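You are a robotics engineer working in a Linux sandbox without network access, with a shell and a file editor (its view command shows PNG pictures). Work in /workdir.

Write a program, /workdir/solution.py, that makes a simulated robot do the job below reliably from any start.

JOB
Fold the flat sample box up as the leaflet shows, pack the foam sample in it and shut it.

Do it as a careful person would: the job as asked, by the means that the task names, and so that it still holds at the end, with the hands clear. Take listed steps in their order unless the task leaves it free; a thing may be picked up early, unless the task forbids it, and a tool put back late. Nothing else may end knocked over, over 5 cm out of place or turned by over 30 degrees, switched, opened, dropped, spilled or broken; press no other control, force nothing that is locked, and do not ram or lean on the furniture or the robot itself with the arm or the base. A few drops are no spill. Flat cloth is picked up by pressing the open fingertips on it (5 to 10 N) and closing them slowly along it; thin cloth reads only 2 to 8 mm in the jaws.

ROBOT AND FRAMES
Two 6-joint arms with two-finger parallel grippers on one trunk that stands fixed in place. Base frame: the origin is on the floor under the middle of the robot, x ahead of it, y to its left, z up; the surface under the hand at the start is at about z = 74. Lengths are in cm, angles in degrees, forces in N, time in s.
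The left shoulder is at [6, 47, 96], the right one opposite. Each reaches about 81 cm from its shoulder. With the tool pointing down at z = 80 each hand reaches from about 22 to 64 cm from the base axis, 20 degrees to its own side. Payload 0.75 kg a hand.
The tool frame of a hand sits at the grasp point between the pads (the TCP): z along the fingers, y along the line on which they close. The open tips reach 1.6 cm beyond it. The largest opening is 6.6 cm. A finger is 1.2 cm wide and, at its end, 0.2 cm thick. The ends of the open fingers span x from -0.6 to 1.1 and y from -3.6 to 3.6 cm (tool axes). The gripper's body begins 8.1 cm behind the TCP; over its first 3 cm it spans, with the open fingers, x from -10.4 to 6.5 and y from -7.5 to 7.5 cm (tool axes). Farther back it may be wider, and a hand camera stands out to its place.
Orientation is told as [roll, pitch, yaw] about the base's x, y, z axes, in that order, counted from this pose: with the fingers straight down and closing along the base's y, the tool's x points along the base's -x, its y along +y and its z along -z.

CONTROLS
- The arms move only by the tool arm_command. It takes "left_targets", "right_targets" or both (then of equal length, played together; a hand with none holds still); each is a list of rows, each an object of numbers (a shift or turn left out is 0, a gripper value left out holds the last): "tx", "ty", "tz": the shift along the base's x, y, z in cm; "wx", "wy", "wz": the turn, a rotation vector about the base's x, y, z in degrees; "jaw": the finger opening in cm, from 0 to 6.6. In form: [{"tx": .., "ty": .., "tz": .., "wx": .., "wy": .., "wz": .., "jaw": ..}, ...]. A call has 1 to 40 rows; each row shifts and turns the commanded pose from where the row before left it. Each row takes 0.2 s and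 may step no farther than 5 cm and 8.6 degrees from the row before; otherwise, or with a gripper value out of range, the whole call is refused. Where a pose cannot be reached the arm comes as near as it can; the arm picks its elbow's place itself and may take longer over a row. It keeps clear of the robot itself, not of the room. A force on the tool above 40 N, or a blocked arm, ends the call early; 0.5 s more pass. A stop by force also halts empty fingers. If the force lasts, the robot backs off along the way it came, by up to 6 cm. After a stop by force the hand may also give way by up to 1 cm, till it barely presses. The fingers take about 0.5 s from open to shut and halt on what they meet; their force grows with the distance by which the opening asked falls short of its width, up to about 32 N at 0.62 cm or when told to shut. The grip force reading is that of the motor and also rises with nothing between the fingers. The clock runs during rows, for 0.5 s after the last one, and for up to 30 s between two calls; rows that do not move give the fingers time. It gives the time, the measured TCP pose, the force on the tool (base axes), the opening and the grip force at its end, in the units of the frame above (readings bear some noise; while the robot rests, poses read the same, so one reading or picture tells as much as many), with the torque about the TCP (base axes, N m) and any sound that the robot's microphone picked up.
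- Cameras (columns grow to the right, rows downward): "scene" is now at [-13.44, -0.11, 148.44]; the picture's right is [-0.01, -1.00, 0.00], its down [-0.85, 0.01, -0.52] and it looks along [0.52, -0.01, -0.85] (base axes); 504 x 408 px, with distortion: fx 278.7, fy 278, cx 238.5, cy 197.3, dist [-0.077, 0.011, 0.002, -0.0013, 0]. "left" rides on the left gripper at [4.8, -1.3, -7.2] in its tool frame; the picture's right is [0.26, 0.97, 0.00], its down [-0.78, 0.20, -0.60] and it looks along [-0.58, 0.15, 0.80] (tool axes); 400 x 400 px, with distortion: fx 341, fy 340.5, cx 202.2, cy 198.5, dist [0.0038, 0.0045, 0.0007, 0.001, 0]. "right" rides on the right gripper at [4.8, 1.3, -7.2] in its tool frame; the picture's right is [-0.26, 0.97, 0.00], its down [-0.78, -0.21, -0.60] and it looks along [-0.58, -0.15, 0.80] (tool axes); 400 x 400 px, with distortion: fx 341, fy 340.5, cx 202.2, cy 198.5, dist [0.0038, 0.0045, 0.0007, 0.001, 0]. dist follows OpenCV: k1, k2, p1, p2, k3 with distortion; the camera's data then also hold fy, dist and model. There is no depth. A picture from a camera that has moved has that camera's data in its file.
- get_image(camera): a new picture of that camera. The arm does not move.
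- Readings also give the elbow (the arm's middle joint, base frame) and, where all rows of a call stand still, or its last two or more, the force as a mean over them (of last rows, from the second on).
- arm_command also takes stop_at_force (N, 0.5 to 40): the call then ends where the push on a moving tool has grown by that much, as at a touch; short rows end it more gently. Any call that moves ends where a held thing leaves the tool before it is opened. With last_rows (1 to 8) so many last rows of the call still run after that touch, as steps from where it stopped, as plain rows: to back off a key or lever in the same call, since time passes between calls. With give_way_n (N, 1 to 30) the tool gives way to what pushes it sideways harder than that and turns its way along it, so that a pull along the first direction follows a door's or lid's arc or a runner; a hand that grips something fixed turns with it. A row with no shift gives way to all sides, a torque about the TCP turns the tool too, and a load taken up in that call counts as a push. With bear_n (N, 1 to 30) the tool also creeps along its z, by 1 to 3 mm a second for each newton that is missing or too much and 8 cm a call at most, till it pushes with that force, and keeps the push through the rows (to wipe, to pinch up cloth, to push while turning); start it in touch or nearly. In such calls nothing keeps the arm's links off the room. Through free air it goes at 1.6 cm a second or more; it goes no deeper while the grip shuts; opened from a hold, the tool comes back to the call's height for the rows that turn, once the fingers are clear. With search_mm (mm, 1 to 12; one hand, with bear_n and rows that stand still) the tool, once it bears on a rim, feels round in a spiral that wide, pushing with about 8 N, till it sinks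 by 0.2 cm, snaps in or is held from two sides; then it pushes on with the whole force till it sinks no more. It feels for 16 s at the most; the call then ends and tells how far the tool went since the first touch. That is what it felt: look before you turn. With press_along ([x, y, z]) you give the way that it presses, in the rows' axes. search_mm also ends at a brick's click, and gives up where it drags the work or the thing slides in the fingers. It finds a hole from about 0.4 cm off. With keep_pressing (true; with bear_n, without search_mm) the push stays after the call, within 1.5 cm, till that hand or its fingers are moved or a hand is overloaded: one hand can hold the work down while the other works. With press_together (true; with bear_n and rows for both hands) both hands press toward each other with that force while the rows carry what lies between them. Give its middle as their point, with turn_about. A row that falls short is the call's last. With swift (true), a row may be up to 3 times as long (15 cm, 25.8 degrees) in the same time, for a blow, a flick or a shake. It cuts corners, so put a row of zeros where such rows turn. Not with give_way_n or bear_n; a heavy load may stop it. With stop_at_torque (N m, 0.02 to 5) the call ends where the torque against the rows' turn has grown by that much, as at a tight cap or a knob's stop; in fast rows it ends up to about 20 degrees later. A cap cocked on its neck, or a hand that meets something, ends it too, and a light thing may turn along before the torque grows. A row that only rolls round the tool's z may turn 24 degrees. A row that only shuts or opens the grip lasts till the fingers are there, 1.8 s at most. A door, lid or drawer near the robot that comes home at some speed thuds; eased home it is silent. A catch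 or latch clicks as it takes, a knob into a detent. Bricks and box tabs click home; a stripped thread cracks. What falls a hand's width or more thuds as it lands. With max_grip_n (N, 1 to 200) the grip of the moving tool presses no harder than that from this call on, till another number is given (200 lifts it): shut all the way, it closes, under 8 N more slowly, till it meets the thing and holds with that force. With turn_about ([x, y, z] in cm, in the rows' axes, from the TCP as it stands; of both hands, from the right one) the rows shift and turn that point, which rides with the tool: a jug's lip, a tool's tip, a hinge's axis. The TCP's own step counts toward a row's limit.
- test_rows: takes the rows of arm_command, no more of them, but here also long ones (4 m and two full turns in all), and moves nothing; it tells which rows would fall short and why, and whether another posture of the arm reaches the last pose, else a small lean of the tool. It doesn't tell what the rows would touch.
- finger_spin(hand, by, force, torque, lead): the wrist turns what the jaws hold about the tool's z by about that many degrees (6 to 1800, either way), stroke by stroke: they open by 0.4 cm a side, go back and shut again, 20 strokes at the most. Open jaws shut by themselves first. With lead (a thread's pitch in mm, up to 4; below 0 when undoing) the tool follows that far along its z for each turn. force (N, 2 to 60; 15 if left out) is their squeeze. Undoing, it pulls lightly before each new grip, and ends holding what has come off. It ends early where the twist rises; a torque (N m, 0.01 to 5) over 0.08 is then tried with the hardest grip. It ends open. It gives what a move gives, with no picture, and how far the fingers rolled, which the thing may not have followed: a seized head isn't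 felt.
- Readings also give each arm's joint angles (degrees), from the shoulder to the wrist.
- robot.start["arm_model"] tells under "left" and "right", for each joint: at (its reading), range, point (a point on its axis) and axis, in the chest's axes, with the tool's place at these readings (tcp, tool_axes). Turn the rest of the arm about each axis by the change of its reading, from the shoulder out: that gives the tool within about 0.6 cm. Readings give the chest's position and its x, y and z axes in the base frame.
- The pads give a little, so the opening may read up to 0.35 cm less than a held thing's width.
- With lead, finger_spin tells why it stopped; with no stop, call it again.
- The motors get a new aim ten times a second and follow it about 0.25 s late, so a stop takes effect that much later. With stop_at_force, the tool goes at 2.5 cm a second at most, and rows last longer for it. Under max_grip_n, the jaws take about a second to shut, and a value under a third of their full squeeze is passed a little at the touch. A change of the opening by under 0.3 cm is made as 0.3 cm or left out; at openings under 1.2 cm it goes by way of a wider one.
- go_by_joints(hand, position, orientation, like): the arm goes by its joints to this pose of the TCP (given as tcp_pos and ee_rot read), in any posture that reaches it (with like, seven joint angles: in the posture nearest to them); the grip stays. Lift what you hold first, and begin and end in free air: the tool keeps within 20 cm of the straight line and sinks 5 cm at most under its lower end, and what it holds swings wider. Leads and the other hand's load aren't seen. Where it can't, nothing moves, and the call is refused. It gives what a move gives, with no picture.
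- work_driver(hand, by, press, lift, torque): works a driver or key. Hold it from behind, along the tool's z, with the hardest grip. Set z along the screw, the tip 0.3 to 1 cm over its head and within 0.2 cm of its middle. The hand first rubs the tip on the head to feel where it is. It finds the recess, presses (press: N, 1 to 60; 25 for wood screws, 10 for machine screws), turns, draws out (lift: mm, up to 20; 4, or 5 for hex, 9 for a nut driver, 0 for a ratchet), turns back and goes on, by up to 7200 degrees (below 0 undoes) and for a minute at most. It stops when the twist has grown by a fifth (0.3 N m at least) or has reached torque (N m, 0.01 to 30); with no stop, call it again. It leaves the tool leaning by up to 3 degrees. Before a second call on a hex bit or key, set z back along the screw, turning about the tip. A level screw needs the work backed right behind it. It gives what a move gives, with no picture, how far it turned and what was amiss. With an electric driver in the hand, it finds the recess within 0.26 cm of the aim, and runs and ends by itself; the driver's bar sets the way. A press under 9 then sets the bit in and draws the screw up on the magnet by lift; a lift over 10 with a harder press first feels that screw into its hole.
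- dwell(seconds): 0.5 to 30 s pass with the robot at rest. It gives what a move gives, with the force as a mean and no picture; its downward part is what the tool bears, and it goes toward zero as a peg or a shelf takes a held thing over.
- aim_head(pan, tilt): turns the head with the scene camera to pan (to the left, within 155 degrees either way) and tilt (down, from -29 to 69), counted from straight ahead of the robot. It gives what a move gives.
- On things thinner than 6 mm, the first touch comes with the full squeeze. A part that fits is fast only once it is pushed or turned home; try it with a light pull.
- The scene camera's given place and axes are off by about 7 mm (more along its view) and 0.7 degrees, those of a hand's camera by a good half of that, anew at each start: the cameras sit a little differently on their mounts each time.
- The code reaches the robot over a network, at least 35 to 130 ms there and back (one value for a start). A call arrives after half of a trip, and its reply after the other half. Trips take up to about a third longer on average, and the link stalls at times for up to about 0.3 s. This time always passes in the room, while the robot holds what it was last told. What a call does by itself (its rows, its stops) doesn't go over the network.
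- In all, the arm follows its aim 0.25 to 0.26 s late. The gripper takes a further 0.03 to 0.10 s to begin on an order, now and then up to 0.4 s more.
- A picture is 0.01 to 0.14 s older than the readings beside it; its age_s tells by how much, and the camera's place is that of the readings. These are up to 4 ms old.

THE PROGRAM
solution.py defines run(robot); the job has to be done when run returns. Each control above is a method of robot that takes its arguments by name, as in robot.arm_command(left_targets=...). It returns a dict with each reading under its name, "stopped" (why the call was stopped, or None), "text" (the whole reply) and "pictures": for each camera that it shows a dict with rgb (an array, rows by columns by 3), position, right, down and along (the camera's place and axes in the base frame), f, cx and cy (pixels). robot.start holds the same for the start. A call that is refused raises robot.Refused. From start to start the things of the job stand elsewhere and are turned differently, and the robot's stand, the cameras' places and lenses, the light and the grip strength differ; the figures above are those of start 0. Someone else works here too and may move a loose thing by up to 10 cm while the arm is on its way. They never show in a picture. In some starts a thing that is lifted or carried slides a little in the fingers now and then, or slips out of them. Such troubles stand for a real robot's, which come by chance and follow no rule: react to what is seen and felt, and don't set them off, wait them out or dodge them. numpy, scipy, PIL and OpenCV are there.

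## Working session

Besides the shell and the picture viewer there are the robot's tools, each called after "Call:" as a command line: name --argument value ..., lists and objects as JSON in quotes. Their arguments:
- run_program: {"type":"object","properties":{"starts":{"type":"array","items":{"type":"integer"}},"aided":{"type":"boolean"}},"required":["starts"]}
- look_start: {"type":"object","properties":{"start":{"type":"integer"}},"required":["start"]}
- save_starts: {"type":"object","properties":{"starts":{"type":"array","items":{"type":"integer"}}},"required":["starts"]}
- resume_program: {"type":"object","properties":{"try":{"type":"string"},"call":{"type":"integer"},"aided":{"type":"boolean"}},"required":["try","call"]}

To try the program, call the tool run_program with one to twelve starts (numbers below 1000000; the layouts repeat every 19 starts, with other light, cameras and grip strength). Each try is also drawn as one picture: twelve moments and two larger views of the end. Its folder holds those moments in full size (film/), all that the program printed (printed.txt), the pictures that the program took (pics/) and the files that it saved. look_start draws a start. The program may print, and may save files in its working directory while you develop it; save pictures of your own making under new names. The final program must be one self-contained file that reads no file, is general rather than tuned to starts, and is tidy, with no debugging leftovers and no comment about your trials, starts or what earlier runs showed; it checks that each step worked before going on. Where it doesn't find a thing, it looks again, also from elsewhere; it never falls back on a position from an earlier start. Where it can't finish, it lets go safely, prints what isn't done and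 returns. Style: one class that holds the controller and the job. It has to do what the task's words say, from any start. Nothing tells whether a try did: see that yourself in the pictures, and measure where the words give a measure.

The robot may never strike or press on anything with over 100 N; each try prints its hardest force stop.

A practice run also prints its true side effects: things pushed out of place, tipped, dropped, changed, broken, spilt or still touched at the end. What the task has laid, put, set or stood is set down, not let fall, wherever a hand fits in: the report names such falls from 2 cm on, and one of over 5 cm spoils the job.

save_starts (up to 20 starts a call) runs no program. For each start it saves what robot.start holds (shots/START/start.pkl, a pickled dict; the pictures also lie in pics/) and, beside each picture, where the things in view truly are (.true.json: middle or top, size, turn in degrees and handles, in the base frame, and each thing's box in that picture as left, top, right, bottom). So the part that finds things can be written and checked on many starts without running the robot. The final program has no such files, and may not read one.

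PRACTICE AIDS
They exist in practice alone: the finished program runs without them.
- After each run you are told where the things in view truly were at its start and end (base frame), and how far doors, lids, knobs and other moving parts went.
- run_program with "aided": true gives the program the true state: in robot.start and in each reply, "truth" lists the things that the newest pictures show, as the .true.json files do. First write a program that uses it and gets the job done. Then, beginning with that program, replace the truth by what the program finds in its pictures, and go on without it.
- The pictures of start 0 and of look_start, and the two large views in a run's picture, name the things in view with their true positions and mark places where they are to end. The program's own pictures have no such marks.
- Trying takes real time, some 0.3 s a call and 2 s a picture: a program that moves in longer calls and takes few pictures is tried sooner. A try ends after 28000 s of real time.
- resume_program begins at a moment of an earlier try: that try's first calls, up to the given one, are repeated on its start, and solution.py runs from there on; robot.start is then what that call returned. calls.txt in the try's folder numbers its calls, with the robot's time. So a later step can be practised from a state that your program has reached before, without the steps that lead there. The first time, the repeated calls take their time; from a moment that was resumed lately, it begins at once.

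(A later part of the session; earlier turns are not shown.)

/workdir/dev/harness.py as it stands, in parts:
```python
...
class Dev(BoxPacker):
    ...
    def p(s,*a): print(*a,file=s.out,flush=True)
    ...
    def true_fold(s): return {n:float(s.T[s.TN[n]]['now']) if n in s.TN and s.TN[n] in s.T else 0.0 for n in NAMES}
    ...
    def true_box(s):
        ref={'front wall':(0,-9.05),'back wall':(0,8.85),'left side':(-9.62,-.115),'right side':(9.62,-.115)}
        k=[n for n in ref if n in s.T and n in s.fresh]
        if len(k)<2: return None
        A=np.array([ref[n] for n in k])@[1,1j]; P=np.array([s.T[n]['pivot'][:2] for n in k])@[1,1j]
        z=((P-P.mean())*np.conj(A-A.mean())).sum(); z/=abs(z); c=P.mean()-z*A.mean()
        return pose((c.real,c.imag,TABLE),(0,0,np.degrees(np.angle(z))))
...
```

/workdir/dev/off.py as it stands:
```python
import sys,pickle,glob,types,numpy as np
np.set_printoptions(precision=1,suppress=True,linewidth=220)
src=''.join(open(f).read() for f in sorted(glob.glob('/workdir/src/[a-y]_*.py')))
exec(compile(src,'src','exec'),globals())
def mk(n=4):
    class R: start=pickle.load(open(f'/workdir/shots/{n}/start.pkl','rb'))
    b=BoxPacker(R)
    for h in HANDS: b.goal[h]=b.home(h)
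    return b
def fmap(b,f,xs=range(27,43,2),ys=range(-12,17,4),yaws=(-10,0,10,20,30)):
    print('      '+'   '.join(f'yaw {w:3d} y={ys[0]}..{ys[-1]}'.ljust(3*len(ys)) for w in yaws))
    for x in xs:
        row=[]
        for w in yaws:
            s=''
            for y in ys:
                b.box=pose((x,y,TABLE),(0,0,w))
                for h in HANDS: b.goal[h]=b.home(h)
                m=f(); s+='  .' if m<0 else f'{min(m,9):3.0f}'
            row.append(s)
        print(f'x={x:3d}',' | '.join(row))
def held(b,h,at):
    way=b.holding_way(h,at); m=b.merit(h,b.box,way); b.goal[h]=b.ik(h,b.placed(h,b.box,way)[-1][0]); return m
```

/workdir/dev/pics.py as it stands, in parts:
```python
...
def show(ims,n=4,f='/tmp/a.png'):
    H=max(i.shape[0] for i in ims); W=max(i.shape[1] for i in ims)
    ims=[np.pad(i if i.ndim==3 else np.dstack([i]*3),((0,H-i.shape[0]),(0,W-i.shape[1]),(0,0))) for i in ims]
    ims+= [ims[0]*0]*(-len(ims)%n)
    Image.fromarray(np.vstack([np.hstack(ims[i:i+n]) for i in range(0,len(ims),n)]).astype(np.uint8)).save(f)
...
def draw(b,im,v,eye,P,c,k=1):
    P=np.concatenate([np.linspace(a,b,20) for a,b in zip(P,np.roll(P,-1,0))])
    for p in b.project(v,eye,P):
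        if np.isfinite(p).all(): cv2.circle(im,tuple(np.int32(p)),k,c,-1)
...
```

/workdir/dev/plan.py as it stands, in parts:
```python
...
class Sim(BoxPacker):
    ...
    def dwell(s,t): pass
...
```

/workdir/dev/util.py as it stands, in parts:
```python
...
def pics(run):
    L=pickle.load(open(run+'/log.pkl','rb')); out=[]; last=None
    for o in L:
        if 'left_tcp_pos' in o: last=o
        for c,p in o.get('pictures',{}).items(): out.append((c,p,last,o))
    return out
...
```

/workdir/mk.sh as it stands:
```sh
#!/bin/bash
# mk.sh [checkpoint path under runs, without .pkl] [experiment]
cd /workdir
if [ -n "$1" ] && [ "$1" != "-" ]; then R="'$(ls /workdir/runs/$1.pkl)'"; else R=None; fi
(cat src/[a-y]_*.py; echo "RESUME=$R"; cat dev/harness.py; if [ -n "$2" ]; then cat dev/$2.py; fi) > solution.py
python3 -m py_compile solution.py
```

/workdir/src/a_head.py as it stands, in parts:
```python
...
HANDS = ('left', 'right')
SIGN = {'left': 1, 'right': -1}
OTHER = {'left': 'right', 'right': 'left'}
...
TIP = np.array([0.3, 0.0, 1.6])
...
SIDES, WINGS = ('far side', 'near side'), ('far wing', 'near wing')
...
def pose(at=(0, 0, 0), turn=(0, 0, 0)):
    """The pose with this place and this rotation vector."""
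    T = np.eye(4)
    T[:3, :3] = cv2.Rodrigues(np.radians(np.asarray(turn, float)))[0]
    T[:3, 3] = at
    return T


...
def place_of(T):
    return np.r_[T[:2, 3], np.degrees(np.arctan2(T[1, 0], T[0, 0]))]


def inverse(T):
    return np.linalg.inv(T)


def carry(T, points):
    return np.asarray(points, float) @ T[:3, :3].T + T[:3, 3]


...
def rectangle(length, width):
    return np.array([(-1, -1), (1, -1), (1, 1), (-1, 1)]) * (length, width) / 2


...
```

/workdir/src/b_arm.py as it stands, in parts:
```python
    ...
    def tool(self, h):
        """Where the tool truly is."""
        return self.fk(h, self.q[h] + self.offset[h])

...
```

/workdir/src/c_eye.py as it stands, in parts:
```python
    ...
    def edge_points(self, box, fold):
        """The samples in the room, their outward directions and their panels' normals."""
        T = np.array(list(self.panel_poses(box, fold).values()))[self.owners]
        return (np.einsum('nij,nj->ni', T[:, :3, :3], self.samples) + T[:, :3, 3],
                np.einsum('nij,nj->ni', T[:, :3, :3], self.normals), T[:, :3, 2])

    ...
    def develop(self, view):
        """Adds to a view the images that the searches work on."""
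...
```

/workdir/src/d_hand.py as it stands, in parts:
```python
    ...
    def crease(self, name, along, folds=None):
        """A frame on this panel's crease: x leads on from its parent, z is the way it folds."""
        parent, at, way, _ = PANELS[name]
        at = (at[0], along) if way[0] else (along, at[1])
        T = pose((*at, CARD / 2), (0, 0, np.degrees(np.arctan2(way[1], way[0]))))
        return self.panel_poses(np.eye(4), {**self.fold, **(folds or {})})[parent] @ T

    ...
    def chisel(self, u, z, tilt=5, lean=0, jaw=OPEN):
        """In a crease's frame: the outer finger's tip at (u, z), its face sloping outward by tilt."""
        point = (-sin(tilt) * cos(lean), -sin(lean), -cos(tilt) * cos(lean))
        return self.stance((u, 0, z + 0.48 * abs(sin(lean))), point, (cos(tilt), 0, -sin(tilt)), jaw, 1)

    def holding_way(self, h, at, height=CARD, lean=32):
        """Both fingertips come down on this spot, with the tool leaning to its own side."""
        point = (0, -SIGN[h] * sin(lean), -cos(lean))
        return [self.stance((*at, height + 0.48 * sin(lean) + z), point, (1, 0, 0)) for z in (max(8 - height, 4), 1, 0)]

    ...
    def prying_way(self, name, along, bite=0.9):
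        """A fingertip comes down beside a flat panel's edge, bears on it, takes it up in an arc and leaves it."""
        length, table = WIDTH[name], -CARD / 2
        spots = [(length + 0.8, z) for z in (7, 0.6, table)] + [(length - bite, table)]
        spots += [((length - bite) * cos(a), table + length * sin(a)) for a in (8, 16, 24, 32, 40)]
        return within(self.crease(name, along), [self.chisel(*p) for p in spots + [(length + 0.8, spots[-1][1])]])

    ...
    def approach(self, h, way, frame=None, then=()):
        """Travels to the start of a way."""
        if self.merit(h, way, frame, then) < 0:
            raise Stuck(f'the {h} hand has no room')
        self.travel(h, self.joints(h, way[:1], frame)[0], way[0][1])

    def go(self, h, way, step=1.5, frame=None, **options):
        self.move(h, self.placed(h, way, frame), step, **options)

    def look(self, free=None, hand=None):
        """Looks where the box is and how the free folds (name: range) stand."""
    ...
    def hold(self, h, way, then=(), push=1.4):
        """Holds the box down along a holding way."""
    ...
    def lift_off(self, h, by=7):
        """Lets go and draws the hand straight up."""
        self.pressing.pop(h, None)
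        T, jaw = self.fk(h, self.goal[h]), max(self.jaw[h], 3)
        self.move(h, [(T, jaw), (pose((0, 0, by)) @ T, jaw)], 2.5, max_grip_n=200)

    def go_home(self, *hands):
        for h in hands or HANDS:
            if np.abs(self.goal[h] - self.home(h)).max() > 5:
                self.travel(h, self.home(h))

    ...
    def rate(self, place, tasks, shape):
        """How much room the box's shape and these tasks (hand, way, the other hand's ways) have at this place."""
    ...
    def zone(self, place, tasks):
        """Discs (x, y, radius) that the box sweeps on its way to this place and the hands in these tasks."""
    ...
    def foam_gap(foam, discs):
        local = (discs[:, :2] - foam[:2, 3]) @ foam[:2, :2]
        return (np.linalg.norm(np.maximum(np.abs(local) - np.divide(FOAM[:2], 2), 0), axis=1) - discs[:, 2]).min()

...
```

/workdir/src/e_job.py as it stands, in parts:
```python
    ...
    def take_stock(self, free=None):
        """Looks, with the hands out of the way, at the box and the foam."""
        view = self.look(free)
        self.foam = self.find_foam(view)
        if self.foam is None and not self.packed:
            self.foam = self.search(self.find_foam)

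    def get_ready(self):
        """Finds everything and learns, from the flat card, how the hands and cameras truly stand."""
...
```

```bash
cd /workdir; grep -l "max_grip" dev/old/*.py; for r in 016 017 018 019; do echo $r; ls runs/${r}_*/ | tr '\n' ' '; cat runs/${r}_*/out.txt | cut -c1-170 | head -30; done | head -120
```

```text
dev/old/lib.py
dev/old/x11.py
dev/old/x8.py
016
calls.txt film film.png log.pkl out.txt pics printed.txt solution.py texts.txt hold #43 r:[-1.88 -2.85  0.39] miss[-0.07 -0.15 -0.02] j6.57/0.0 box [35.6  4.1  9.4] 
c 5 pre 0.7 lean 20 flip 1 | [15.55  0.  ] [14.82  0.15] [ 28. -18. -11.] | [14.55  1.07] -0.0 yaw 9.6
c 10 pre 0.7 lean 20 flip 1 | [15.54  0.05] [14.79  0.07] [ 23. -12. -14.] | [14.79  0.83] 8.5 yaw 10.2
c 10 pre 1.1 lean 20 flip 1 | [15.44  0.12] [14.77  0.52] [17. -7. -9.] | [13.79  1.2 ] 0.0 yaw 10.5
c 18 pre 1 lean 20 flip 1 | [15.41  0.06] [14.86  0.09] [ 15.  -6. -17.] | [13.72  0.74] 0.3 yaw 10.5
c 6 pre 0.8 lean 5 flip 1 | [15.48 -0.03] [14.83  0.05] [ 17.  -7. -13.] | [14.75  0.89] 10.6 yaw 10.5
c 12 pre 0.8 lean 0 flip 1 | [15.46  0.01] [14.84  0.11] [ 21. -16. -12.] | [14.75  1.06] 12.2 yaw 10.9
c 40 pre 0.8 lean 20 flip 1 | [15.87  0.18] [14.89  0.07] [ 17. -10.  -7.] | [14.83  0.25] 1.9 yaw 10.7
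      left at 1.2
c 5 pre 0.7 lean 20 flip 0 | [14.11  0.32] [12.74  0.32] [ 25. -14.  -9.] | [12.58  1.21] 0.0 yaw 10.7
c 10 pre 0.7 lean 20 flip 0 | [13.79  0.33] [13.03  0.38] [ 22. -11. -11.] | [12.69  1.21] 0.0 yaw 10.7
c 10 pre 1.1 lean 20 flip 0 | [13.96  0.32] [12.57  0.36] [ 24. -14. -12.] | [12.22  1.15] 0.0 yaw 10.7
c 18 pre 1 lean 20 flip 0 | [13.91  0.38] [12.45  0.39] [ 25. -13. -10.] | [12.27  1.26] 0.0 yaw 10.7
c 6 pre 0.8 lean 5 flip 0 | [14.05  0.24] [13.03  0.29] [ 27. -19. -11.] | [12.7   1.09] 0.0 yaw 10.7
c 12 pre 0.8 lean 0 flip 0 | [14.53  2.31] [12.62  1.87] [ 13. -12.  -8.] | [12.84  3.12] 0.0 yaw 10.5
c 40 pre 0.8 lean 20 flip 0 | [15.18  2.22] [13.8   1.48] [ 16. -10.  -8.] | [13.59  1.54] 0.0 yaw 10.5
end 159 226.2
017
calls.txt ck_dragged.pkl film film.png log.pkl out.txt pics printed.txt solution.py texts.txt hold #40 r:[-0.94 -1.8   0.5 ] miss[-0.   -0.21 -0.13] j6.61/0.0 box [35.6  4.1  9.6] 
dragged #41 r:[-2.24 -0.81  0.37] miss[-1.47  0.13 -0.  ] j6.57/0.0 box [33.   6.8  6.9] 
== dragged call 41 t=106 cpu=1
flip 1
c 6 pre 0.3 lean 0 pr 0.4 st 1.5 | -0.06 [14.9  -0.03] [14.33  1.19] 0 0.1
c 6 pre 0.55 lean 0 pr 0.4 st 1.5 | 0.02 [14.86  0.03] [14.    1.37] 0 0.0
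c 6 pre 0.8 lean 0 pr 0.4 st 1.5 | 0.01 [14.82 -0.01] [14.15  1.2 ] 0 0.0
c 12 pre 0.3 lean 0 pr 0.4 st 1.5 | 0.04 [14.82  0.03] [14.19  1.68] 0 0.3
c 12 pre 0.55 lean 0 pr 0.4 st 1.5 | 0.0 [14.79  0.04] [13.95  1.74] 0 0.0
c 12 pre 0.8 lean 0 pr 0.4 st 1.5 | 0.01 [14.83  0.06] [13.84  1.4 ] 0 0.0
c 20 pre 0.3 lean 0 pr 0.4 st 1.5 | 0.15 [14.87  0.06] [13.99  1.29] 1 1.1
c 20 pre 0.55 lean 0 pr 0.4 st 1.5 | -0.02 [14.84  0.06] [13.76  1.26] 1 0.9
      left at 0.8
c 20 pre 0.8 lean 0 pr 0.4 st 1.5 | 0.07 [14.83  0.08] [14.63  1.44] 16 0.2
c 10 pre 0.3 lean 10 pr 0.4 st 1.5 | 0.02 [14.83  0.05] [14.17  1.32] 2 1.5
c 10 pre 0.55 lean 10 pr 0.4 st 1.5 | 0.0 [14.81  0.04] [13.98  1.44] 1 1.1
c 10 pre 0.8 lean 10 pr 0.4 st 1.5 | -0.0 [14.81  0.24] [13.72  1.74] 0 0.4
flip 0
c 6 pre 0.3 lean 0 pr 0.4 st 1.5 | -0.02 [14.87  0.01] [14.68  1.44] 16 0.7
c 6 pre 0.55 lean 0 pr 0.4 st 1.5 | -0.02 [14.82 -0.01] [14.6   1.34] 16 1.3
      left at 1.4
c 6 pre 0.8 lean 0 pr 0.4 st 1.5 | -0.02 [14.83  0.  ] [14.52  1.59] 20 4.1
      left at 3.9
c 12 pre 0.3 lean 0 pr 0.4 st 1.5 | 0.04 [14.91  0.03] [14.53  1.34] 18 4.8
      left at 3.9
c 12 pre 0.55 lean 0 pr 0.4 st 1.5 | -0.02 [14.72 -0.02] [14.4   1.48] 21 4.9
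      left at 4.2
c 12 pre 0.8 lean 0 pr 0.4 st 1.5 | -0.02 [14.71  0.  ] [14.37  1.65] 23 5.9
      left at 5.1
c 20 pre 0.3 lean 0 pr 0.4 st 1.5 | 0.59 [14.74  0.36] [14.47  2.34] 7 7.0
018
calls.txt film film.png log.pkl out.txt pics printed.txt solution.py texts.txt flip 0
from 0.2 grip 0  st 1.5 | 0.22 [14.83 -0.01] [14.5   0.75] 0.5 0.5
from 0.0 grip 0  st 0.12 | 0.07 [14.85  0.01] [14.34  0.9 ] 0.1 0.1
from 0.1 grip 0  st 1.5 | 0.02 [14.8   0.01] [14.81  0.56] 5.9 0.1
from 0.1 grip 0  st 0.12 | 0.02 [14.81  0.06] [14.78  0.51] 6.2 0.1
from 0.1 grip 0  st 1.5 | 0.26 [14.79  0.03] [14.83  0.57] 5.8 0.3
from 0.0 grip 0  st 0.12 | 0.02 [14.82  0.03] [14.78  0.62] 6.5 0.2
from 0.0 grip 3 (4.79, 0.0) st 0.4 | 0.0 [13.79  0.53] [12.73  0.97] 1.2 1.2
from 0.0 grip 6 (4.94, 3.4) st 0.4 | -0.04 [14.79  0.04] [13.59  0.68] 0.4 0.4
from 0.0 grip 3 (5.97, 2.2) st 0.4 | -0.0 [14.83  0.09] [14.74  0.78] 8.6 0.0
from 0.0 grip 6 (5.17, 3.6) st 0.4 | 0.19 [14.8   0.31] [13.84  1.15] 0.0 0.0
flip 1
from 0.0 grip 0  st 1.5 | 0.02 [14.81 -0.03] [14.75  0.71] 7.7 0.1
from 0.1 grip 0  st 0.12 | 0.02 [14.8   0.02] [14.73  0.79] 8.7 0.0
from 0.0 grip 0  st 1.5 | -0.02 [14.79  0.04] [14.14  0.75] 0.4 0.4
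from 0.0 grip 0  st 0.12 | -0.02 [14.78  0.02] [14.78  0.61] 6.5 0.1
from 0.1 grip 0  st 1.5 | 0.02 [14.8   0.12] [14.37  0.92] 0.0 0.0
from 0.0 grip 0  st 0.12 | -0.02 [14.81  0.01] [14.74  0.81] 8.7 0.0
from 0.0 grip 3 (6.0, 2.5) st 0.4 | 0.02 [14.78  0.07] [13.5   1.01] 0.4 0.4
from 0.0 grip 6 (5.09, 3.4) st 0.4 | 0.01 [14.81  0.29] [12.72  1.66] 0.9 0.9
from 0.0 grip 3 (6.12, 2.4) st 0.4 | -0.03 [14.82  0.03] [13.49  1.17] 0.0 0.0
from 0.0 grip 6 (3.99, 3.7) st 0.4 | 0.01 [14.72  0.65] [12.87  1.24] 0.0 0.0
end #221 box [30.8  8.1 11. ] 
end 221 299.9
019
calls.txt film film.png log.pkl out.txt pics printed.txt solution.py texts.txt c 5 pre 0.35 l 0 pr 0.4 from 0.2 | [14.86  0.  ] -0.0 0.57 1.1 0.57 1.1 1.1
c 5 pre 0.65 l 0 pr 0.4 from 0.0 | [14.85 -0.01] 0.0 0.13 1.7 0.13 1.7 0.9
c 5 pre 1.0 l 0 pr 0.4 from 0.0 | [14.79 -0.04] 0.0 0.44 4.8 0.97 10.7 0.0
c 15 pre 0.35 l 0 pr 0.4 from 0.0 | [14.85  0.  ] 0.0 0.32 2.6 0.83 1.1 1.1
c 15 pre 0.65 l 0 pr 0.4 from 0.0 | [14.83  0.03] 0.0 0.51 5.0 0.9 0.6 0.6
c 15 pre 1.0 l 0 pr 0.4 from 0.0 | [14.83  0.15] 0.5 0.67 0.5 0.67 0.5 0.5
c 5 pre 0.35 l 0 pr 0.4 from 0.0 | [14.86  0.  ] 0.0 0.42 4.8 0.79 0.0 0.0
c 5 pre 0.65 l 0 pr 0.4 from 0.0 | [14.78 -0.  ] 0.0 0.37 4.3 0.94 10.6 0.0
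c 5 pre 1.0 l 0 pr 0.4 from 0.0 | [14.79 -0.02] 0.0 0.42 5.2 0.92 10.2 0.0
c 15 pre 0.35 l 0 pr 0.4 from 0.0 | [14.83  0.05] 0.0 0.27 0.0 0.27 0.0 0.0
c 15 pre 0.65 l 0 pr 0.4 from 0.0 | [14.81  0.05] 0.0 0.48 0.6 0.48 0.6 0.6
c 15 pre 1.0 l 0 pr 0.4 from 0.0 | [14.79  0.05] 0.0 0.52 0.5 0.52 0.5 0.5
c 5 pre 0.35 l 0 pr 0.4 from 0.0 | [14.88 -0.03] 0.0 0.42 4.6 0.89 5.4 0.0
c 5 pre 0.65 l 0 pr 0.4 from 0.0 | [14.8  -0.02] 0.0 0.57 6.0 1.11 12.1 0.0
c 5 pre 1.0 l 0 pr 0.4 from 0.0 | [14.82  0.11] 0.7 0.67 7.4 1.23 13.7 0.0
c 15 pre 0.35 l 0 pr 0.4 from 0.0 | [14.85  0.1 ] 0.0 0.44 0.8 0.44 0.8 0.8
c 15 pre 0.65 l 0 pr 0.4 from 0.0 | [14.8   0.06] 0.0 0.27 0.3 0.27 0.3 0.3
c 15 pre 1.0 l 0 pr 0.4 from 0.0 | [14.79  0.04] 0.0 0.46 0.4 0.46 0.4 0.4
c 5 pre 0.35 l 0 pr 0.4 from 0.0 | [14.82 -0.01] 0.0 0.39 0.9 0.39 0.9 0.9
c 5 pre 0.65 l 0 pr 0.4 from 0.0 | [14.79 -0.02] 0.0 0.73 8.1 1.15 0.0 0.0
c 5 pre 1.0 l 0 pr 0.4 from 0.0 | [14.82 -0.01] 0.0 0.76 8.5 0.9 0.0 0.0
c 15 pre 0.35 l 0 pr 0.4 from 0.0 | [14.83  0.04] 0.0 0.36 1.0 0.36 1.0 1.0
c 15 pre 0.65 l 0 pr 0.4 from 0.0 | [14.8   0.07] 0.0 0.58 5.6 0.85 0.5 0.5
c 15 pre 1.0 l 0 pr 0.4 from 0.0 | [14.78  0.13] 0.5 0.59 0.5 0.59 0.5 0.5
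end #220 box [31.   8.1 11. ] 
end 220 326.8
```

```bash
cd /workdir; cat > dev/y1.py <<'E'
import json
def main(d):
    d.get_ready(); d.take_stock()
    rng=np.random.default_rng(int(abs(d.box[0,3])*1000)); res=[]
    here,shape=place_of(d.box),d.edge_points(np.eye(4),d.fold)[0][::3]
    opts={}
    for name,h,along,spot in itertools.product(SIDES,HANDS,(4.5,0),(5,12)):
        way=d.prying_way(name,SIGN[h]*along)[:5]
        t=[(OTHER[h],d.holding_way(OTHER[h],(0,-SIGN[h]*spot)),[way])]
        r=d.rate(here,t,shape)
        if r>1.5 and d.foam_gap(d.foam,d.zone(here,t))>-.5 and r>opts.get((name,h),(0,))[0]: opts[name,h]=(r,SIGN[h]*along,t)
    d.p({k:v[0] for k,v in opts.items()})
    for (name,h),(r,along,t) in opts.items():
        d.hold(*t[0]); d.approach(h,t[0][2][0]); d.look(); G=d.box@inverse(d.true_box()); L=5.16
        for k in range(130//len(opts)):
            d.box=G@d.true_box(); F=d.crease(name,along+rng.uniform(-1,1))
            c=dict(tilt=rng.choice([0,4,9]),bite=rng.choice([.5,.8,1.1,1.5]),mode=rng.choice(['forced','nat.4','nat.8']),step=rng.choice([.1,.25,.8]),unload=rng.choice([0,1]),yaw=rng.choice([0,0,25]))
            def W(u,z): 
                T,j=d.chisel(0,0,c['tilt']); return (F@pose((u,0,z),(0,0,c['yaw']))@T,j)
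            def at(): 
                T=inverse(d.box@F)@d.tool(h); s=-1 if d.flip[h] else 1
                return carry(T,TIP+(0,s*3.3,0))[::2]+(0,.08)
            try:
                d.go(h,[W(L+.8,.9),W(L+.8,.4)])
                a0=d.true_fold()[name]
                if a0>1.6:
                    d.go(h,[W(L+.8,1.5),W(L-1,1.5),W(L-1,-.4)]); d.dwell(1); d.go(h,[W(L-1,1),W(L+.8,1),W(L+.8,.4)]); a0=d.true_fold()[name]
                d.pressing[h]=.4
                if c['mode']=='forced':
                    d.go(h,[W(L+.8,-.08),W(L-c['bite'],-.08)],.5); z=-.08
                else:
                    d.go(h,[W(L+.8,-.08)],.5); z=at()[1]-.08-float(c['mode'][3:]); del d.pressing[h]; d.pressing[h]=0
                    d.go(h,[W(L+.8,z),W(L-c['bite'],z)],.4)
                p1=at(); f1=d.reading[h+'_force']; d.pressing[h]=0
                if c['unload']:
                    d.go(h,[W(L-c['bite'],p1[1]-.08-.15)],.4)
                p2=at(); a2=d.true_fold()[name]
                d.go(h,[W(L-c['bite']-.05,p1[1]-.08+.9)],c['step']); p3=at(); a3=d.true_fold()[name]
                d.go(h,[W(L+.8,.9)]); del d.pressing[h]
            except Stuck as e:
                d.pressing.pop(h,None); res.append(dict(c,name=name,h=h,stuck=1)); d.go(h,[W(L+.8,1.5)]); continue
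            res.append(dict(c,name=name,h=h,flip=d.flip[h],a0=a0,p1=list(p1),p2=list(p2),p3=list(p3),a2=a2,a3=a3,f1=f1,shift=list(place_of(inverse(d.box)@G@d.true_box()))))
            json.dump(res,open('res.json','w'),default=float)
        d.go(h,t[0][2][0][:1]); d.lift_off(OTHER[h]); d.go_home(h,OTHER[h]); d.look()
E
./mk.sh - y1; python3 - <<'E'
exec(open('/workdir/dev/pics.py').read())
ims=[]
for r in ('063_start11','063_start18','063_start4'):
    L=pickle.load(open(f'/workdir/runs/{r}/log.pkl','rb')); l=[l for l in L if l['view']['name'] in HANDS][-1]; b=mk(int(r[9:]))
    v=b.develop(l['view']); im=v['rgb'].copy()
    for h in (2,): draw(b,im,v,l['eye'],carry(l['foam'],np.c_[rectangle(11,5.6),[h]*4]),(255,0,0))
    ims.append(im)
show(ims,3)
E
```

```text
(no output)
```

View /tmp/a.png

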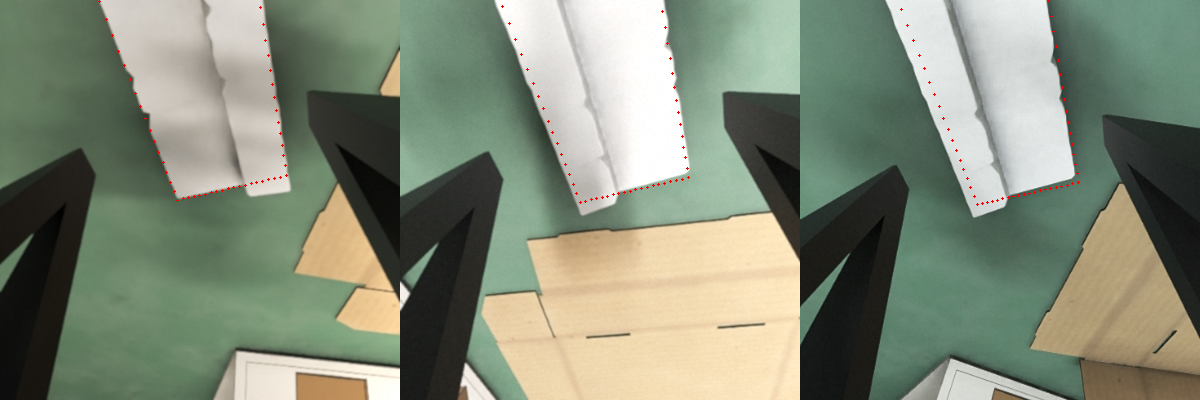

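Call:
run_program --starts '[4,13,9,18]' --aided true

```text
start 4: the program ran to its end; ended at 295 s after 186 calls; force stops 0; side effects: sample box is still touched; picture: runs/064_start4/film.png
truly, at the start (base frame, cm): flat sample box middle [36.2, 4.1, 74.1], turned 10.0 degrees; foam sample middle [36.8, -24.4, 75.7], turned 47.0 degrees; flat sample box inside top [36.2, 4.3, 74.2], turned 10.0 degrees; flat sample box inner wall middle [39.2, -12.8, 74.1], turned to -0.0 degrees (shut 90.0, open 0.0); flat sample box left front ear middle [26.2, -9.5, 74.1], turned to -0.0 degrees (shut 90.0, open 0.0); flat sample box wall top middle [38.7, -10.0, 74.1], turned to -0.0 degrees (shut 90.0, open 0.0); flat sample box front wall middle [38.2, -7.3, 74.1], turned to -0.0 degrees (shut 90.0, open 0.0); flat sample box back wall middle [34.1, 15.5, 74.1], turned to -0.0 degrees (shut 90.0, open 0.0); flat sample box left back ear middle [22.2, 13.3, 74.1], turned to 0.0 degrees (shut 90.0, open 0.0); flat sample box lid middle [32.1, 26.5, 74.1], turned to 0.0 degrees (shut 90.0, open 0.0); flat sample box right back ear middle [46.1, 17.6, 74.1], turned to 0.0 degrees (shut 90.0, open 0.0); flat sample box left side middle [24.2, 2.0, 74.1], turned to 0.0 degrees (shut 90.0, open 0.0); flat sample box left lid wing middle [20.9, 24.9, 74.1], turned to 0.0 degrees (shut 90.0, open 0.0); flat sample box right side middle [48.2, 6.3, 74.1], turned to 0.0 degrees (shut 90.0, open 0.0); flat sample box right front ear middle [50.2, -5.2, 74.1], turned to -0.0 degrees (shut 90.0, open 0.0); flat sample box right lid wing middle [43.2, 28.9, 74.1], turned to 0.0 degrees (shut 90.0, open 0.0)
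truly, at the end (base frame, cm): flat sample box middle [34.1, 4.8, 74.1], turned 23.0 degrees; foam sample middle [36.8, -24.4, 75.7], turned 47.0 degrees; flat sample box inside top [34.1, 4.9, 74.2], turned 23.0 degrees; flat sample box right side middle [45.4, 9.6, 74.1], turned to 0.1 degrees (shut 90.0, open 0.0); flat sample box front wall middle [38.7, -5.8, 74.1], turned to 0.1 degrees (shut 90.0, open 0.0); flat sample box right back ear middle [40.8, 20.2, 74.1], turned to 0.1 degrees (shut 90.0, open 0.0); flat sample box wall top middle [39.8, -8.4, 74.1], turned to -0.0 degrees (shut 90.0, open 0.0); flat sample box inner wall middle [40.9, -11.0, 74.1], turned to -0.0 degrees (shut 90.0, open 0.0); flat sample box right front ear middle [49.9, -1.1, 74.1], turned to 0.0 degrees (shut 90.0, open 0.0); flat sample box left front ear middle [27.5, -10.7, 74.1], turned to 0.0 degrees (shut 90.0, open 0.0); flat sample box left side middle [22.9, 0.0, 74.1], turned to 0.1 degrees (shut 90.0, open 0.0); flat sample box back wall middle [29.6, 15.5, 74.1], turned to 0.0 degrees (shut 90.0, open 0.0); flat sample box right lid wing middle [35.4, 30.6, 74.1], turned to 0.1 degrees (shut 90.0, open 0.0); flat sample box left back ear middle [18.4, 10.6, 74.1], turned to 0.0 degrees (shut 90.0, open 0.0); flat sample box lid middle [25.2, 25.7, 74.1], turned to -0.1 degrees (shut 90.0, open 0.0); leaflet for the sample box middle [70.5, 5.5, 87.3], turned -93.0 degrees
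truly, parts that move: flat sample box inner wall turns from 90 (shut) to 0 (open) degrees: -0 at the start, -0 to -0 on the way, -0 at the end; flat sample box left front ear turns from 90 (shut) to 0 (open) degrees: -0 at the start, -0 to -0 on the way, 0 at the end; flat sample box wall top turns from 90 (shut) to 0 (open) degrees: -0 at the start, -0 to -0 on the way, -0 at the end; flat sample box front wall turns from 90 (shut) to 0 (open) degrees: -0 at the start, -0 to 0.1 on the way, 0.1 at the end; flat sample box back wall turns from 90 (shut) to 0 (open) degrees: -0 at the start, -0 to 0.1 on the way, 0 at the end; flat sample box left back ear turns from 90 (shut) to 0 (open) degrees: 0 at the start, 0 to 0 on the way, 0 at the end; flat sample box lid turns from 90 (shut) to 0 (open) degrees: 0 at the start, -0.1 to 0 on the way, -0.1 at the end; flat sample box right back ear turns from 90 (shut) to 0 (open) degrees: 0 at the start, 0 to 0.2 on the way, 0.1 at the end
EXC

start 13: the program ran to its end; ended at 786 s after 506 calls; force stops 0; side effects: none; picture: runs/064_start13/film.png
truly, at the start (base frame, cm): flat sample box middle [40.2, 16.4, 74.1], turned -3.0 degrees; foam sample middle [46.0, -15.2, 75.7], turned 17.0 degrees; flat sample box inside top [40.2, 16.5, 74.2], turned -3.0 degrees; flat sample box inner wall middle [39.5, -0.8, 74.1], turned to -0.0 degrees (shut 90.0, open 0.0); flat sample box wall top middle [39.6, 2.0, 74.1], turned to -0.0 degrees (shut 90.0, open 0.0); flat sample box front wall middle [39.7, 4.8, 74.1], turned to -0.0 degrees (shut 90.0, open 0.0); flat sample box left front ear middle [27.5, 5.3, 74.1], turned to -0.0 degrees (shut 90.0, open 0.0); flat sample box back wall middle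 [40.8, 27.9, 74.1], turned to -0.0 degrees (shut 90.0, open 0.0); flat sample box lid middle [41.3, 39.1, 74.1], turned to 0.0 degrees (shut 90.0, open 0.0); flat sample box right back ear middle [52.9, 27.3, 74.1], turned to 0.0 degrees (shut 90.0, open 0.0); flat sample box right lid wing middle [52.6, 39.0, 74.1], turned to 0.0 degrees (shut 90.0, open 0.0); flat sample box right front ear middle [51.9, 4.2, 74.1], turned to -0.0 degrees (shut 90.0, open 0.0); flat sample box left back ear middle [28.6, 28.4, 74.1], turned to 0.0 degrees (shut 90.0, open 0.0); flat sample box left lid wing middle [30.0, 40.0, 74.1], turned to 0.0 degrees (shut 90.0, open 0.0); flat sample box lid flap middle [41.8, 49.9, 74.1], turned to 0.0 degrees (shut 90.0, open 0.0); flat sample box right side middle [52.4, 15.8, 74.1], turned to 0.0 degrees (shut 90.0, open 0.0)
truly, at the end (base frame, cm): flat sample box middle [35.4, 15.7, 74.1], turned 22.0 degrees; foam sample middle [46.0, -15.2, 75.7], turned 17.0 degrees; flat sample box inside top [35.4, 15.8, 74.2], turned 22.0 degrees; flat sample box lid middle [26.8, 36.7, 74.1], turned to -0.0 degrees (shut 90.0, open 0.0); flat sample box right lid wing middle [37.1, 41.4, 74.1], turned to 0.0 degrees (shut 90.0, open 0.0); flat sample box lid flap middle [22.7, 46.7, 74.1], turned to 0.0 degrees (shut 90.0, open 0.0); flat sample box right back ear middle [42.3, 30.9, 74.5], turned to 0.1 degrees (shut 90.0, open 0.0); flat sample box back wall middle [31.0, 26.4, 74.1], turned to -0.0 degrees (shut 90.0, open 0.0); flat sample box left back ear middle [19.8, 21.7, 74.1], turned to 0.0 degrees (shut 90.0, open 0.0); flat sample box right side middle [46.7, 20.3, 74.5], turned to 9.2 degrees (shut 90.0, open 0.0); flat sample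 box left side middle [24.1, 11.0, 74.1], turned to 0.1 degrees (shut 90.0, open 0.0)
truly, parts that move: flat sample box inner wall turns from 90 (shut) to 0 (open) degrees: -0 at the start, -0 to -0 on the way, -0 at the end; flat sample box wall top turns from 90 (shut) to 0 (open) degrees: -0 at the start, -0 to -0 on the way, -0 at the end; flat sample box front wall turns from 90 (shut) to 0 (open) degrees: -0 at the start, -0 to 0.2 on the way, 0 at the end; flat sample box left front ear turns from 90 (shut) to 0 (open) degrees: -0 at the start, -0 to -0 on the way, 0 at the end; flat sample box back wall turns from 90 (shut) to 0 (open) degrees: -0 at the start, -0 to 0.1 on the way, -0 at the end; flat sample box lid turns from 90 (shut) to 0 (open) degrees: 0 at the start, -0.1 to 0 on the way, -0 at the end; flat sample box right back ear turns from 90 (shut) to 0 (open) degrees: 0 at the start, 0 to 0.1 on the way, 0.1 at the end; flat sample box right lid wing turns from 90 (shut) to 0 (open) degrees: 0 at the start, 0 to 0 on the way, 0 at the end
EXC

start 9: the program ran to its end; ended at 115 s after 42 calls; force stops 0; side effects: none; picture: runs/064_start9/film.png
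truly, at the start (base frame, cm): flat sample box middle [35.4, 13.5, 74.1], turned 2.0 degrees; foam sample middle [39.8, -20.0, 75.7], turned -135.0 degrees; flat sample box inside top [35.4, 13.6, 74.2], turned 2.0 degrees; flat sample box inner wall middle [36.0, -3.7, 74.1], turned to -0.0 degrees (shut 90.0, open 0.0); flat sample box wall top middle [35.9, -0.9, 74.1], turned to -0.0 degrees (shut 90.0, open 0.0); flat sample box front wall middle [35.8, 1.9, 74.1], turned to -0.0 degrees (shut 90.0, open 0.0); flat sample box left side middle [23.2, 13.1, 74.1], turned to 0.0 degrees (shut 90.0, open 0.0); flat sample box left front ear middle [23.6, 1.5, 74.1], turned to -0.0 degrees (shut 90.0, open 0.0); flat sample box back wall middle [35.0, 25.1, 74.1], turned to -0.0 degrees (shut 90.0, open 0.0); flat sample box left back ear middle [22.9, 24.6, 74.1], turned to 0.0 degrees (shut 90.0, open 0.0); flat sample box right front ear middle [48.0, 2.3, 74.1], turned to -0.0 degrees (shut 90.0, open 0.0); flat sample box right side middle [47.6, 13.9, 74.1], turned to 0.0 degrees (shut 90.0, open 0.0); flat sample box right back ear middle [47.2, 25.4, 74.1], turned to 0.0 degrees (shut 90.0, open 0.0); flat sample box lid middle [34.7, 36.3, 74.1], turned to 0.0 degrees (shut 90.0, open 0.0); flat sample box left lid wing middle [23.4, 36.3, 74.1], turned to 0.0 degrees (shut 90.0, open 0.0); flat sample box right lid wing middle [46.0, 37.0, 74.1], turned to 0.0 degrees (shut 90.0, open 0.0)
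truly, at the end (base frame, cm): flat sample box middle [35.4, 13.5, 74.1], turned 2.0 degrees; foam sample middle [39.8, -20.0, 75.7], turned -135.0 degrees; flat sample box inside top [35.4, 13.6, 74.2], turned 2.0 degrees; flat sample box lid middle [34.7, 36.3, 74.1], turned to 0.0 degrees (shut 90.0, open 0.0); flat sample box lid flap middle [34.3, 47.1, 74.1], turned to 0.0 degrees (shut 90.0, open 0.0); flat sample box left lid wing middle [23.4, 36.3, 74.1], turned to 0.0 degrees (shut 90.0, open 0.0); flat sample box right lid wing middle [46.0, 37.0, 74.1], turned to 0.0 degrees (shut 90.0, open 0.0); flat sample box back wall middle [35.0, 25.1, 74.1], turned to -0.0 degrees (shut 90.0, open 0.0); flat sample box left back ear middle [22.9, 24.6, 74.1], turned to 0.0 degrees (shut 90.0, open 0.0); flat sample box right back ear middle [47.2, 25.4, 74.1], turned to 0.0 degrees (shut 90.0, open 0.0); flat sample box left side middle [23.2, 13.1, 74.1], turned to 0.0 degrees (shut 90.0, open 0.0); flat sample box right side middle [47.6, 13.9, 74.1], turned to 0.0 degrees (shut 90.0, open 0.0)
truly, parts that move: flat sample box inner wall turns from 90 (shut) to 0 (open) degrees: -0 at the start, -0 to -0 on the way, -0 at the end; flat sample box wall top turns from 90 (shut) to 0 (open) degrees: -0 at the start, -0 to -0 on the way, -0 at the end; flat sample box front wall turns from 90 (shut) to 0 (open) degrees: -0 at the start, -0 to -0 on the way, -0 at the end; flat sample box left side turns from 90 (shut) to 0 (open) degrees: 0 at the start, 0 to 0 on the way, 0 at the end; flat sample box left front ear turns from 90 (shut) to 0 (open) degrees: -0 at the start, -0 to -0 on the way, -0 at the end; flat sample box back wall turns from 90 (shut)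 to 0 (open) degrees: -0 at the start, -0 to -0 on the way, -0 at the end; flat sample box left back ear turns from 90 (shut) to 0 (open) degrees: 0 at the start, 0 to 0 on the way, 0 at the end; flat sample box right front ear turns from 90 (shut) to 0 (open) degrees: -0 at the start, -0 to -0 on the way, -0 at the end

start 18: the program ran to its end; ended at 598 s after 405 calls; force stops 3, the hardest at 40 N; side effects: sample box is still touched; picture: runs/064_start18/film.png
truly, at the start (base frame, cm): flat sample box middle [46.6, 9.0, 74.1], turned 2.0 degrees; foam sample middle [50.0, -20.4, 75.7], turned 99.0 degrees; flat sample box inside top [46.6, 9.1, 74.2], turned 2.0 degrees; flat sample box left side middle [34.4, 8.6, 74.1], turned to 0.0 degrees (shut 90.0, open 0.0); flat sample box inner wall middle [47.1, -8.2, 74.1], turned to -0.0 degrees (shut 90.0, open 0.0); flat sample box left back ear middle [34.1, 20.1, 74.1], turned to 0.0 degrees (shut 90.0, open 0.0); flat sample box left front ear middle [34.8, -3.0, 74.1], turned to -0.0 degrees (shut 90.0, open 0.0); flat sample box wall top middle [47.0, -5.4, 74.1], turned to -0.0 degrees (shut 90.0, open 0.0); flat sample box front wall middle [46.9, -2.6, 74.1], turned to -0.0 degrees (shut 90.0, open 0.0); flat sample box back wall middle [46.3, 20.6, 74.1], turned to -0.0 degrees (shut 90.0, open 0.0); flat sample box left lid wing middle [34.6, 31.8, 74.1], turned to 0.0 degrees (shut 90.0, open 0.0); flat sample box lid middle [46.0, 31.8, 74.1], turned to 0.0 degrees (shut 90.0, open 0.0); flat sample box right side middle [58.8, 9.3, 74.1], turned to 0.0 degrees (shut 90.0, open 0.0); flat sample box right front ear middle [59.1, -2.3, 74.1], turned to -0.0 degrees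 (shut 90.0, open 0.0); flat sample box right back ear middle [58.4, 20.8, 74.1], turned to 0.0 degrees (shut 90.0, open 0.0); flat sample box right lid wing middle [57.3, 32.4, 74.1], turned to 0.0 degrees (shut 90.0, open 0.0)
truly, at the end (base frame, cm): flat sample box middle [56.2, 3.5, 74.1], turned 0.0 degrees; foam sample middle [50.1, -22.0, 75.7], turned 91.0 degrees; flat sample box inside top [56.2, 3.6, 74.2], turned 0.0 degrees; flat sample box left side middle [44.0, 3.5, 74.1], turned to 0.0 degrees (shut 90.0, open 0.0); flat sample box back wall middle [56.2, 15.0, 74.1], turned to 0.1 degrees (shut 90.0, open 0.0); flat sample box left front ear middle [44.0, -8.2, 74.1], turned to 0.2 degrees (shut 90.0, open 0.0); flat sample box left back ear middle [44.1, 15.0, 74.1], turned to 0.2 degrees (shut 90.0, open 0.0); flat sample box right side middle [68.4, 3.5, 74.1], turned to 0.1 degrees (shut 90.0, open 0.0); flat sample box front wall middle [56.2, -8.1, 74.1], turned to 0.2 degrees (shut 90.0, open 0.0); flat sample box lid middle [56.2, 26.2, 74.1], turned to -0.0 degrees (shut 90.0, open 0.0); flat sample box wall top middle [56.2, -10.9, 74.1], turned to -0.0 degrees (shut 90.0, open 0.0); flat sample box inner wall middle [56.2, -13.7, 74.1], turned to -0.0 degrees (shut 90.0, open 0.0); flat sample box left lid wing middle [44.9, 26.6, 74.1], turned to 0.1 degrees (shut 90.0, open 0.0); flat sample box right lid wing middle [67.6, 26.6, 74.1], turned to 0.5 degrees (shut 90.0, open 0.0); flat sample box right front ear middle [68.4, -8.2, 74.1], turned to 0.2 degrees (shut 90.0, open 0.0); leaflet for the sample box middle [80.4, 1.0, 87.3], turned -90.0 degrees
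truly, parts that move: flat sample box left side turns from 90 (shut) to 0 (open) degrees: 0 at the start, 0 to 7.1 on the way, 0 at the end; flat sample box inner wall turns from 90 (shut) to 0 (open) degrees: -0 at the start, -0 to -0 on the way, -0 at the end; flat sample box left back ear turns from 90 (shut) to 0 (open) degrees: 0 at the start, 0 to 0.2 on the way, 0.2 at the end; flat sample box left front ear turns from 90 (shut) to 0 (open) degrees: -0 at the start, -0 to 0.3 on the way, 0.2 at the end; flat sample box wall top turns from 90 (shut) to 0 (open) degrees: -0 at the start, -0 to -0 on the way, -0 at the end; flat sample box front wall turns from 90 (shut) to 0 (open) degrees: -0 at the start, -0 to 0.2 on the way, 0.2 at the end; flat sample box back wall turns from 90 (shut) to 0 (open) degrees: -0 at the start, -0.4 to 0.3 on the way, 0.1 at the end; flat sample box left lid wing turns from 90 (shut) to 0 (open) degrees: 0 at the start, 0 to 0.1 on the way, 0.1 at the end
EXC
```

```bash
cd /workdir; cat > dev/an.py <<'E'
import json,glob,sys,numpy as np
R=[]
for f in sorted(sum([glob.glob(f'/workdir/runs/{a}*/res.json') for a in sys.argv[1:]],[])):
    R+=[dict(r,cfg=f.split('/')[-2][4:]+' '+r['name'][:4]+r['h'][0]+str(r.get('flip'))) for r in json.load(open(f)) if not r.get('stuck')]
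for r in R: r['ok']=r['a3']>4; r['gap']=r['a0']>.5; r['x1']=round((r['p1'][0]-5.16)*5)/5; r['x2']=round((r['p2'][0]-5.16)*5)/5
print(len(R),np.mean([r['ok'] for r in R]))
for k in [k for k in R[0] if k not in('name','h','a0','p1','p2','p3','a2','a3','f1','shift','ok','flip')]:
    print(k,' | '.join(f"{v}: {sum(r['ok'] for r in R if r[k]==v)}/{sum(r[k]==v for r in R)}" for v in sorted({r[k] for r in R})))
E
python3 dev/an.py 064; for r in runs/064*; do grep -E "^\{|Error|Stuck" $r/out.txt | tail -3; done;  python3 - <<'E'
import json,numpy as np
np.set_printoptions(precision=2,suppress=True)
for r in json.load(open('/workdir/runs/064_start13/res.json'))[:100:3]:
    if 'p1' in r: print(r['name'][:4],r['h'][0],r['tilt'],r['bite'],r['mode'],r['step'],r['unload'],r['yaw'],r['a0'],*[np.array(r[k])-(5.16,0) for k in('p1','p2','p3')],r['a3'],r['f1'],np.array(r['shift']))
E
```

```text
152 0.5328947368421053
tilt 0.0: 13/45 | 4.0: 34/55 | 9.0: 34/52
bite 0.5: 20/38 | 0.8: 22/38 | 1.1: 18/40 | 1.5: 21/36
mode forced: 29/59 | nat.4: 23/53 | nat.8: 29/40
step 0.1: 23/38 | 0.25: 20/50 | 0.8: 38/64
unload 0.0: 36/66 | 1.0: 45/86
yaw 0.0: 51/97 | 25.0: 30/55
cfg start13 far l0: 52/65 | start18 nearl0: 15/62 | start4 far l1: 14/25
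gap False: 31/86 | True: 50/66
x1 -1.4: 0/2 | -1.2: 0/2 | -1.0: 0/4 | -0.8: 0/3 | -0.6: 0/6 | -0.4: 0/7 | -0.2: 17/30 | 0.0: 26/44 | 0.2: 24/32 | 0.4: 5/8 | 0.6: 5/7 | 0.8: 3/5 | 1.0: 1/2
x2 -1.6: 0/1 | -1.4: 0/5 | -1.2: 0/2 | -1.0: 0/6 | -0.8: 0/4 | -0.6: 1/7 | -0.4: 5/14 | -0.2: 24/37 | 0.0: 25/43 | 0.2: 21/25 | 0.4: 2/2 | 0.6: 2/4 | 0.8: 1/2
{('far side', 'left'): np.float64(1.984690524811751), ('near side', 'left'): np.float64(2.5950246841150726)}
    raise Stuck(f'the {h} hand has no room')
<run_path>.Stuck: the right hand has no room
<run_path>.Stuck: a move ended early: out of reach
    raise Stuck(f'a move ended early: {trouble}')
<run_path>.Stuck: a move ended early: out of reach
<run_path>.Stuck: a move ended early: out of reach
    raise Stuck(f'a move ended early: {trouble}')
<run_path>.Stuck: a move ended early: out of reach
{}
far  l 4.0 1.1 nat.4 0.8 1.0 0.0 0.0 [-0.24  0.  ] [-0.4  -0.02] [-0.52  0.97] 11.2 [23.0, -10.1, -3.2] [-0.41  0.16  0.78]
far  l 4.0 1.1 nat.4 0.25 1.0 0.0 0.0 [-0.18  0.23] [-0.46  0.37] [-1.19  1.14] 0.0 [22.7, -10.9, -4.3] [-0.46  0.19  1.23]
far  l 9.0 1.1 nat.4 0.8 1.0 0.0 0.1 [-0.25  0.2 ] [-0.42  0.35] [-1.47  0.88] 0.2 [24.1, -10.5, -3.1] [-0.35  0.06  1.09]
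far  l 9.0 1.1 forced 0.25 0.0 0.0 0.0 [ 0.02 -0.02] [ 0.02 -0.02] [-0.3   1.11] 11.9 [21.6, -8.8, 7.0] [-0.18  0.02  0.63]
far  l 4.0 0.8 nat.8 0.8 1.0 25.0 0.0 [ 0.24 -0.03] [0.01 0.09] [-0.75  1.01] 0.0 [18.8, -9.7, -4.1] [-0.18 -0.02  1.11]
far  l 9.0 1.1 nat.4 0.1 0.0 0.0 0.0 [-0.11  0.38] [-0.11  0.38] [-1.28  1.45] 0.0 [22.6, -10.0, -5.2] [-0.16 -0.02  0.97]
far  l 4.0 0.5 forced 0.1 1.0 0.0 0.0 [ 0.34 -0.04] [-0.04  0.37] [-0.8   0.84] 0.4 [18.1, -7.3, 5.5] [ 0. -0. -0.]
far  l 9.0 0.5 nat.8 0.8 1.0 0.0 0.5 [ 0.32 -0.03] [-0.01  0.14] [-0.14  1.04] 12.1 [15.6, -6.4, -0.4] [ 0. -0. -0.]
far  l 4.0 0.8 nat.4 0.25 0.0 0.0 0.9 [-0.03  0.18] [-0.03  0.18] [-0.31  1.33] 16.1 [17.8, -7.9, -4.6] [-0.11 -0.02  0.48]
far  l 4.0 0.5 forced 0.8 0.0 25.0 1.2 [ 0.54 -0.03] [ 0.54 -0.03] [0.12 1.09] 13.8 [18.2, -6.4, 6.3] [ 0.05 -0.01  0.  ]
far  l 9.0 1.5 forced 0.1 1.0 0.0 3.8 [-0.08 -0.02] [-0.15  0.36] [-0.38  1.36] 19.1 [19.8, -6.2, 6.0] [-0.01 -0.05  0.11]
far  l 4.0 1.1 forced 0.8 0.0 25.0 4.1 [ 0.22 -0.01] [ 0.22 -0.01] [-0.14  1.31] 19.4 [21.3, -7.7, 5.7] [-0.06 -0.03  0.48]
far  l 9.0 1.5 nat.4 0.25 1.0 0.0 4.6 [-0.16  0.38] [-0.41  0.89] [-0.74  1.65] 23.5 [20.5, -6.7, -3.6] [-0.22 -0.03  1.37]
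far  l 4.0 0.8 nat.8 0.1 1.0 0.0 4.7 [ 0.15 -0.05] [-0.11  0.31] [-0.28  1.12] 17.9 [14.5, -6.1, -0.4] [-0.01 -0.02 -0.05]
far  l 0.0 0.8 forced 0.25 1.0 25.0 5.5 [0.45 0.28] [0.13 0.7 ] [-0.12  1.61] 21.2 [17.4, -5.5, 8.2] [ 0.02 -0.01  0.14]
far  l 9.0 0.8 nat.8 0.1 0.0 0.0 5.0 [-0.08  0.01] [-0.08  0.01] [-0.36  1.14] 18.1 [14.4, -5.5, -2.6] [-0.01 -0.02  0.15]
far  l 9.0 0.8 nat.4 0.1 1.0 0.0 4.9 [-0.09  0.35] [-0.15  0.75] [-0.38  1.47] 21.0 [16.2, -8.2, -5.4] [-0.01 -0.02  0.15]
far  l 9.0 0.5 nat.8 0.8 0.0 25.0 5.4 [0.17 0.05] [0.17 0.05] [-0.03  1.28] 18.9 [15.4, -7.8, -5.8] [ 0. -0.  0.]
far  l 0.0 0.8 forced 0.8 1.0 25.0 7.3 [0.52 0.24] [0.16 0.53] [-0.13  1.5 ] 21.6 [16.6, -5.5, 8.4] [-0.01 -0.02  0.06]
far  l 4.0 0.8 nat.4 0.8 0.0 0.0 6.3 [-0.13  0.31] [-0.13  0.31] [-0.34  1.45] 20.6 [15.0, -7.9, -4.8] [ 0.02 -0.01 -0.14]
far  l 0.0 1.5 nat.4 0.25 1.0 25.0 6.2 [0.09 0.8 ] [-0.2   1.51] [-0.53  2.28] 30.3 [19.1, -6.7, -3.0] [-0.09 -0.02  0.54]
far  l 0.0 0.5 nat.8 0.8 0.0 0.0 6.1 [0.19 0.23] [0.19 0.23] [-0.25  1.55] 18.5 [11.6, -7.4, -1.2] [ 0.05 -0.02 -0.2 ]
```

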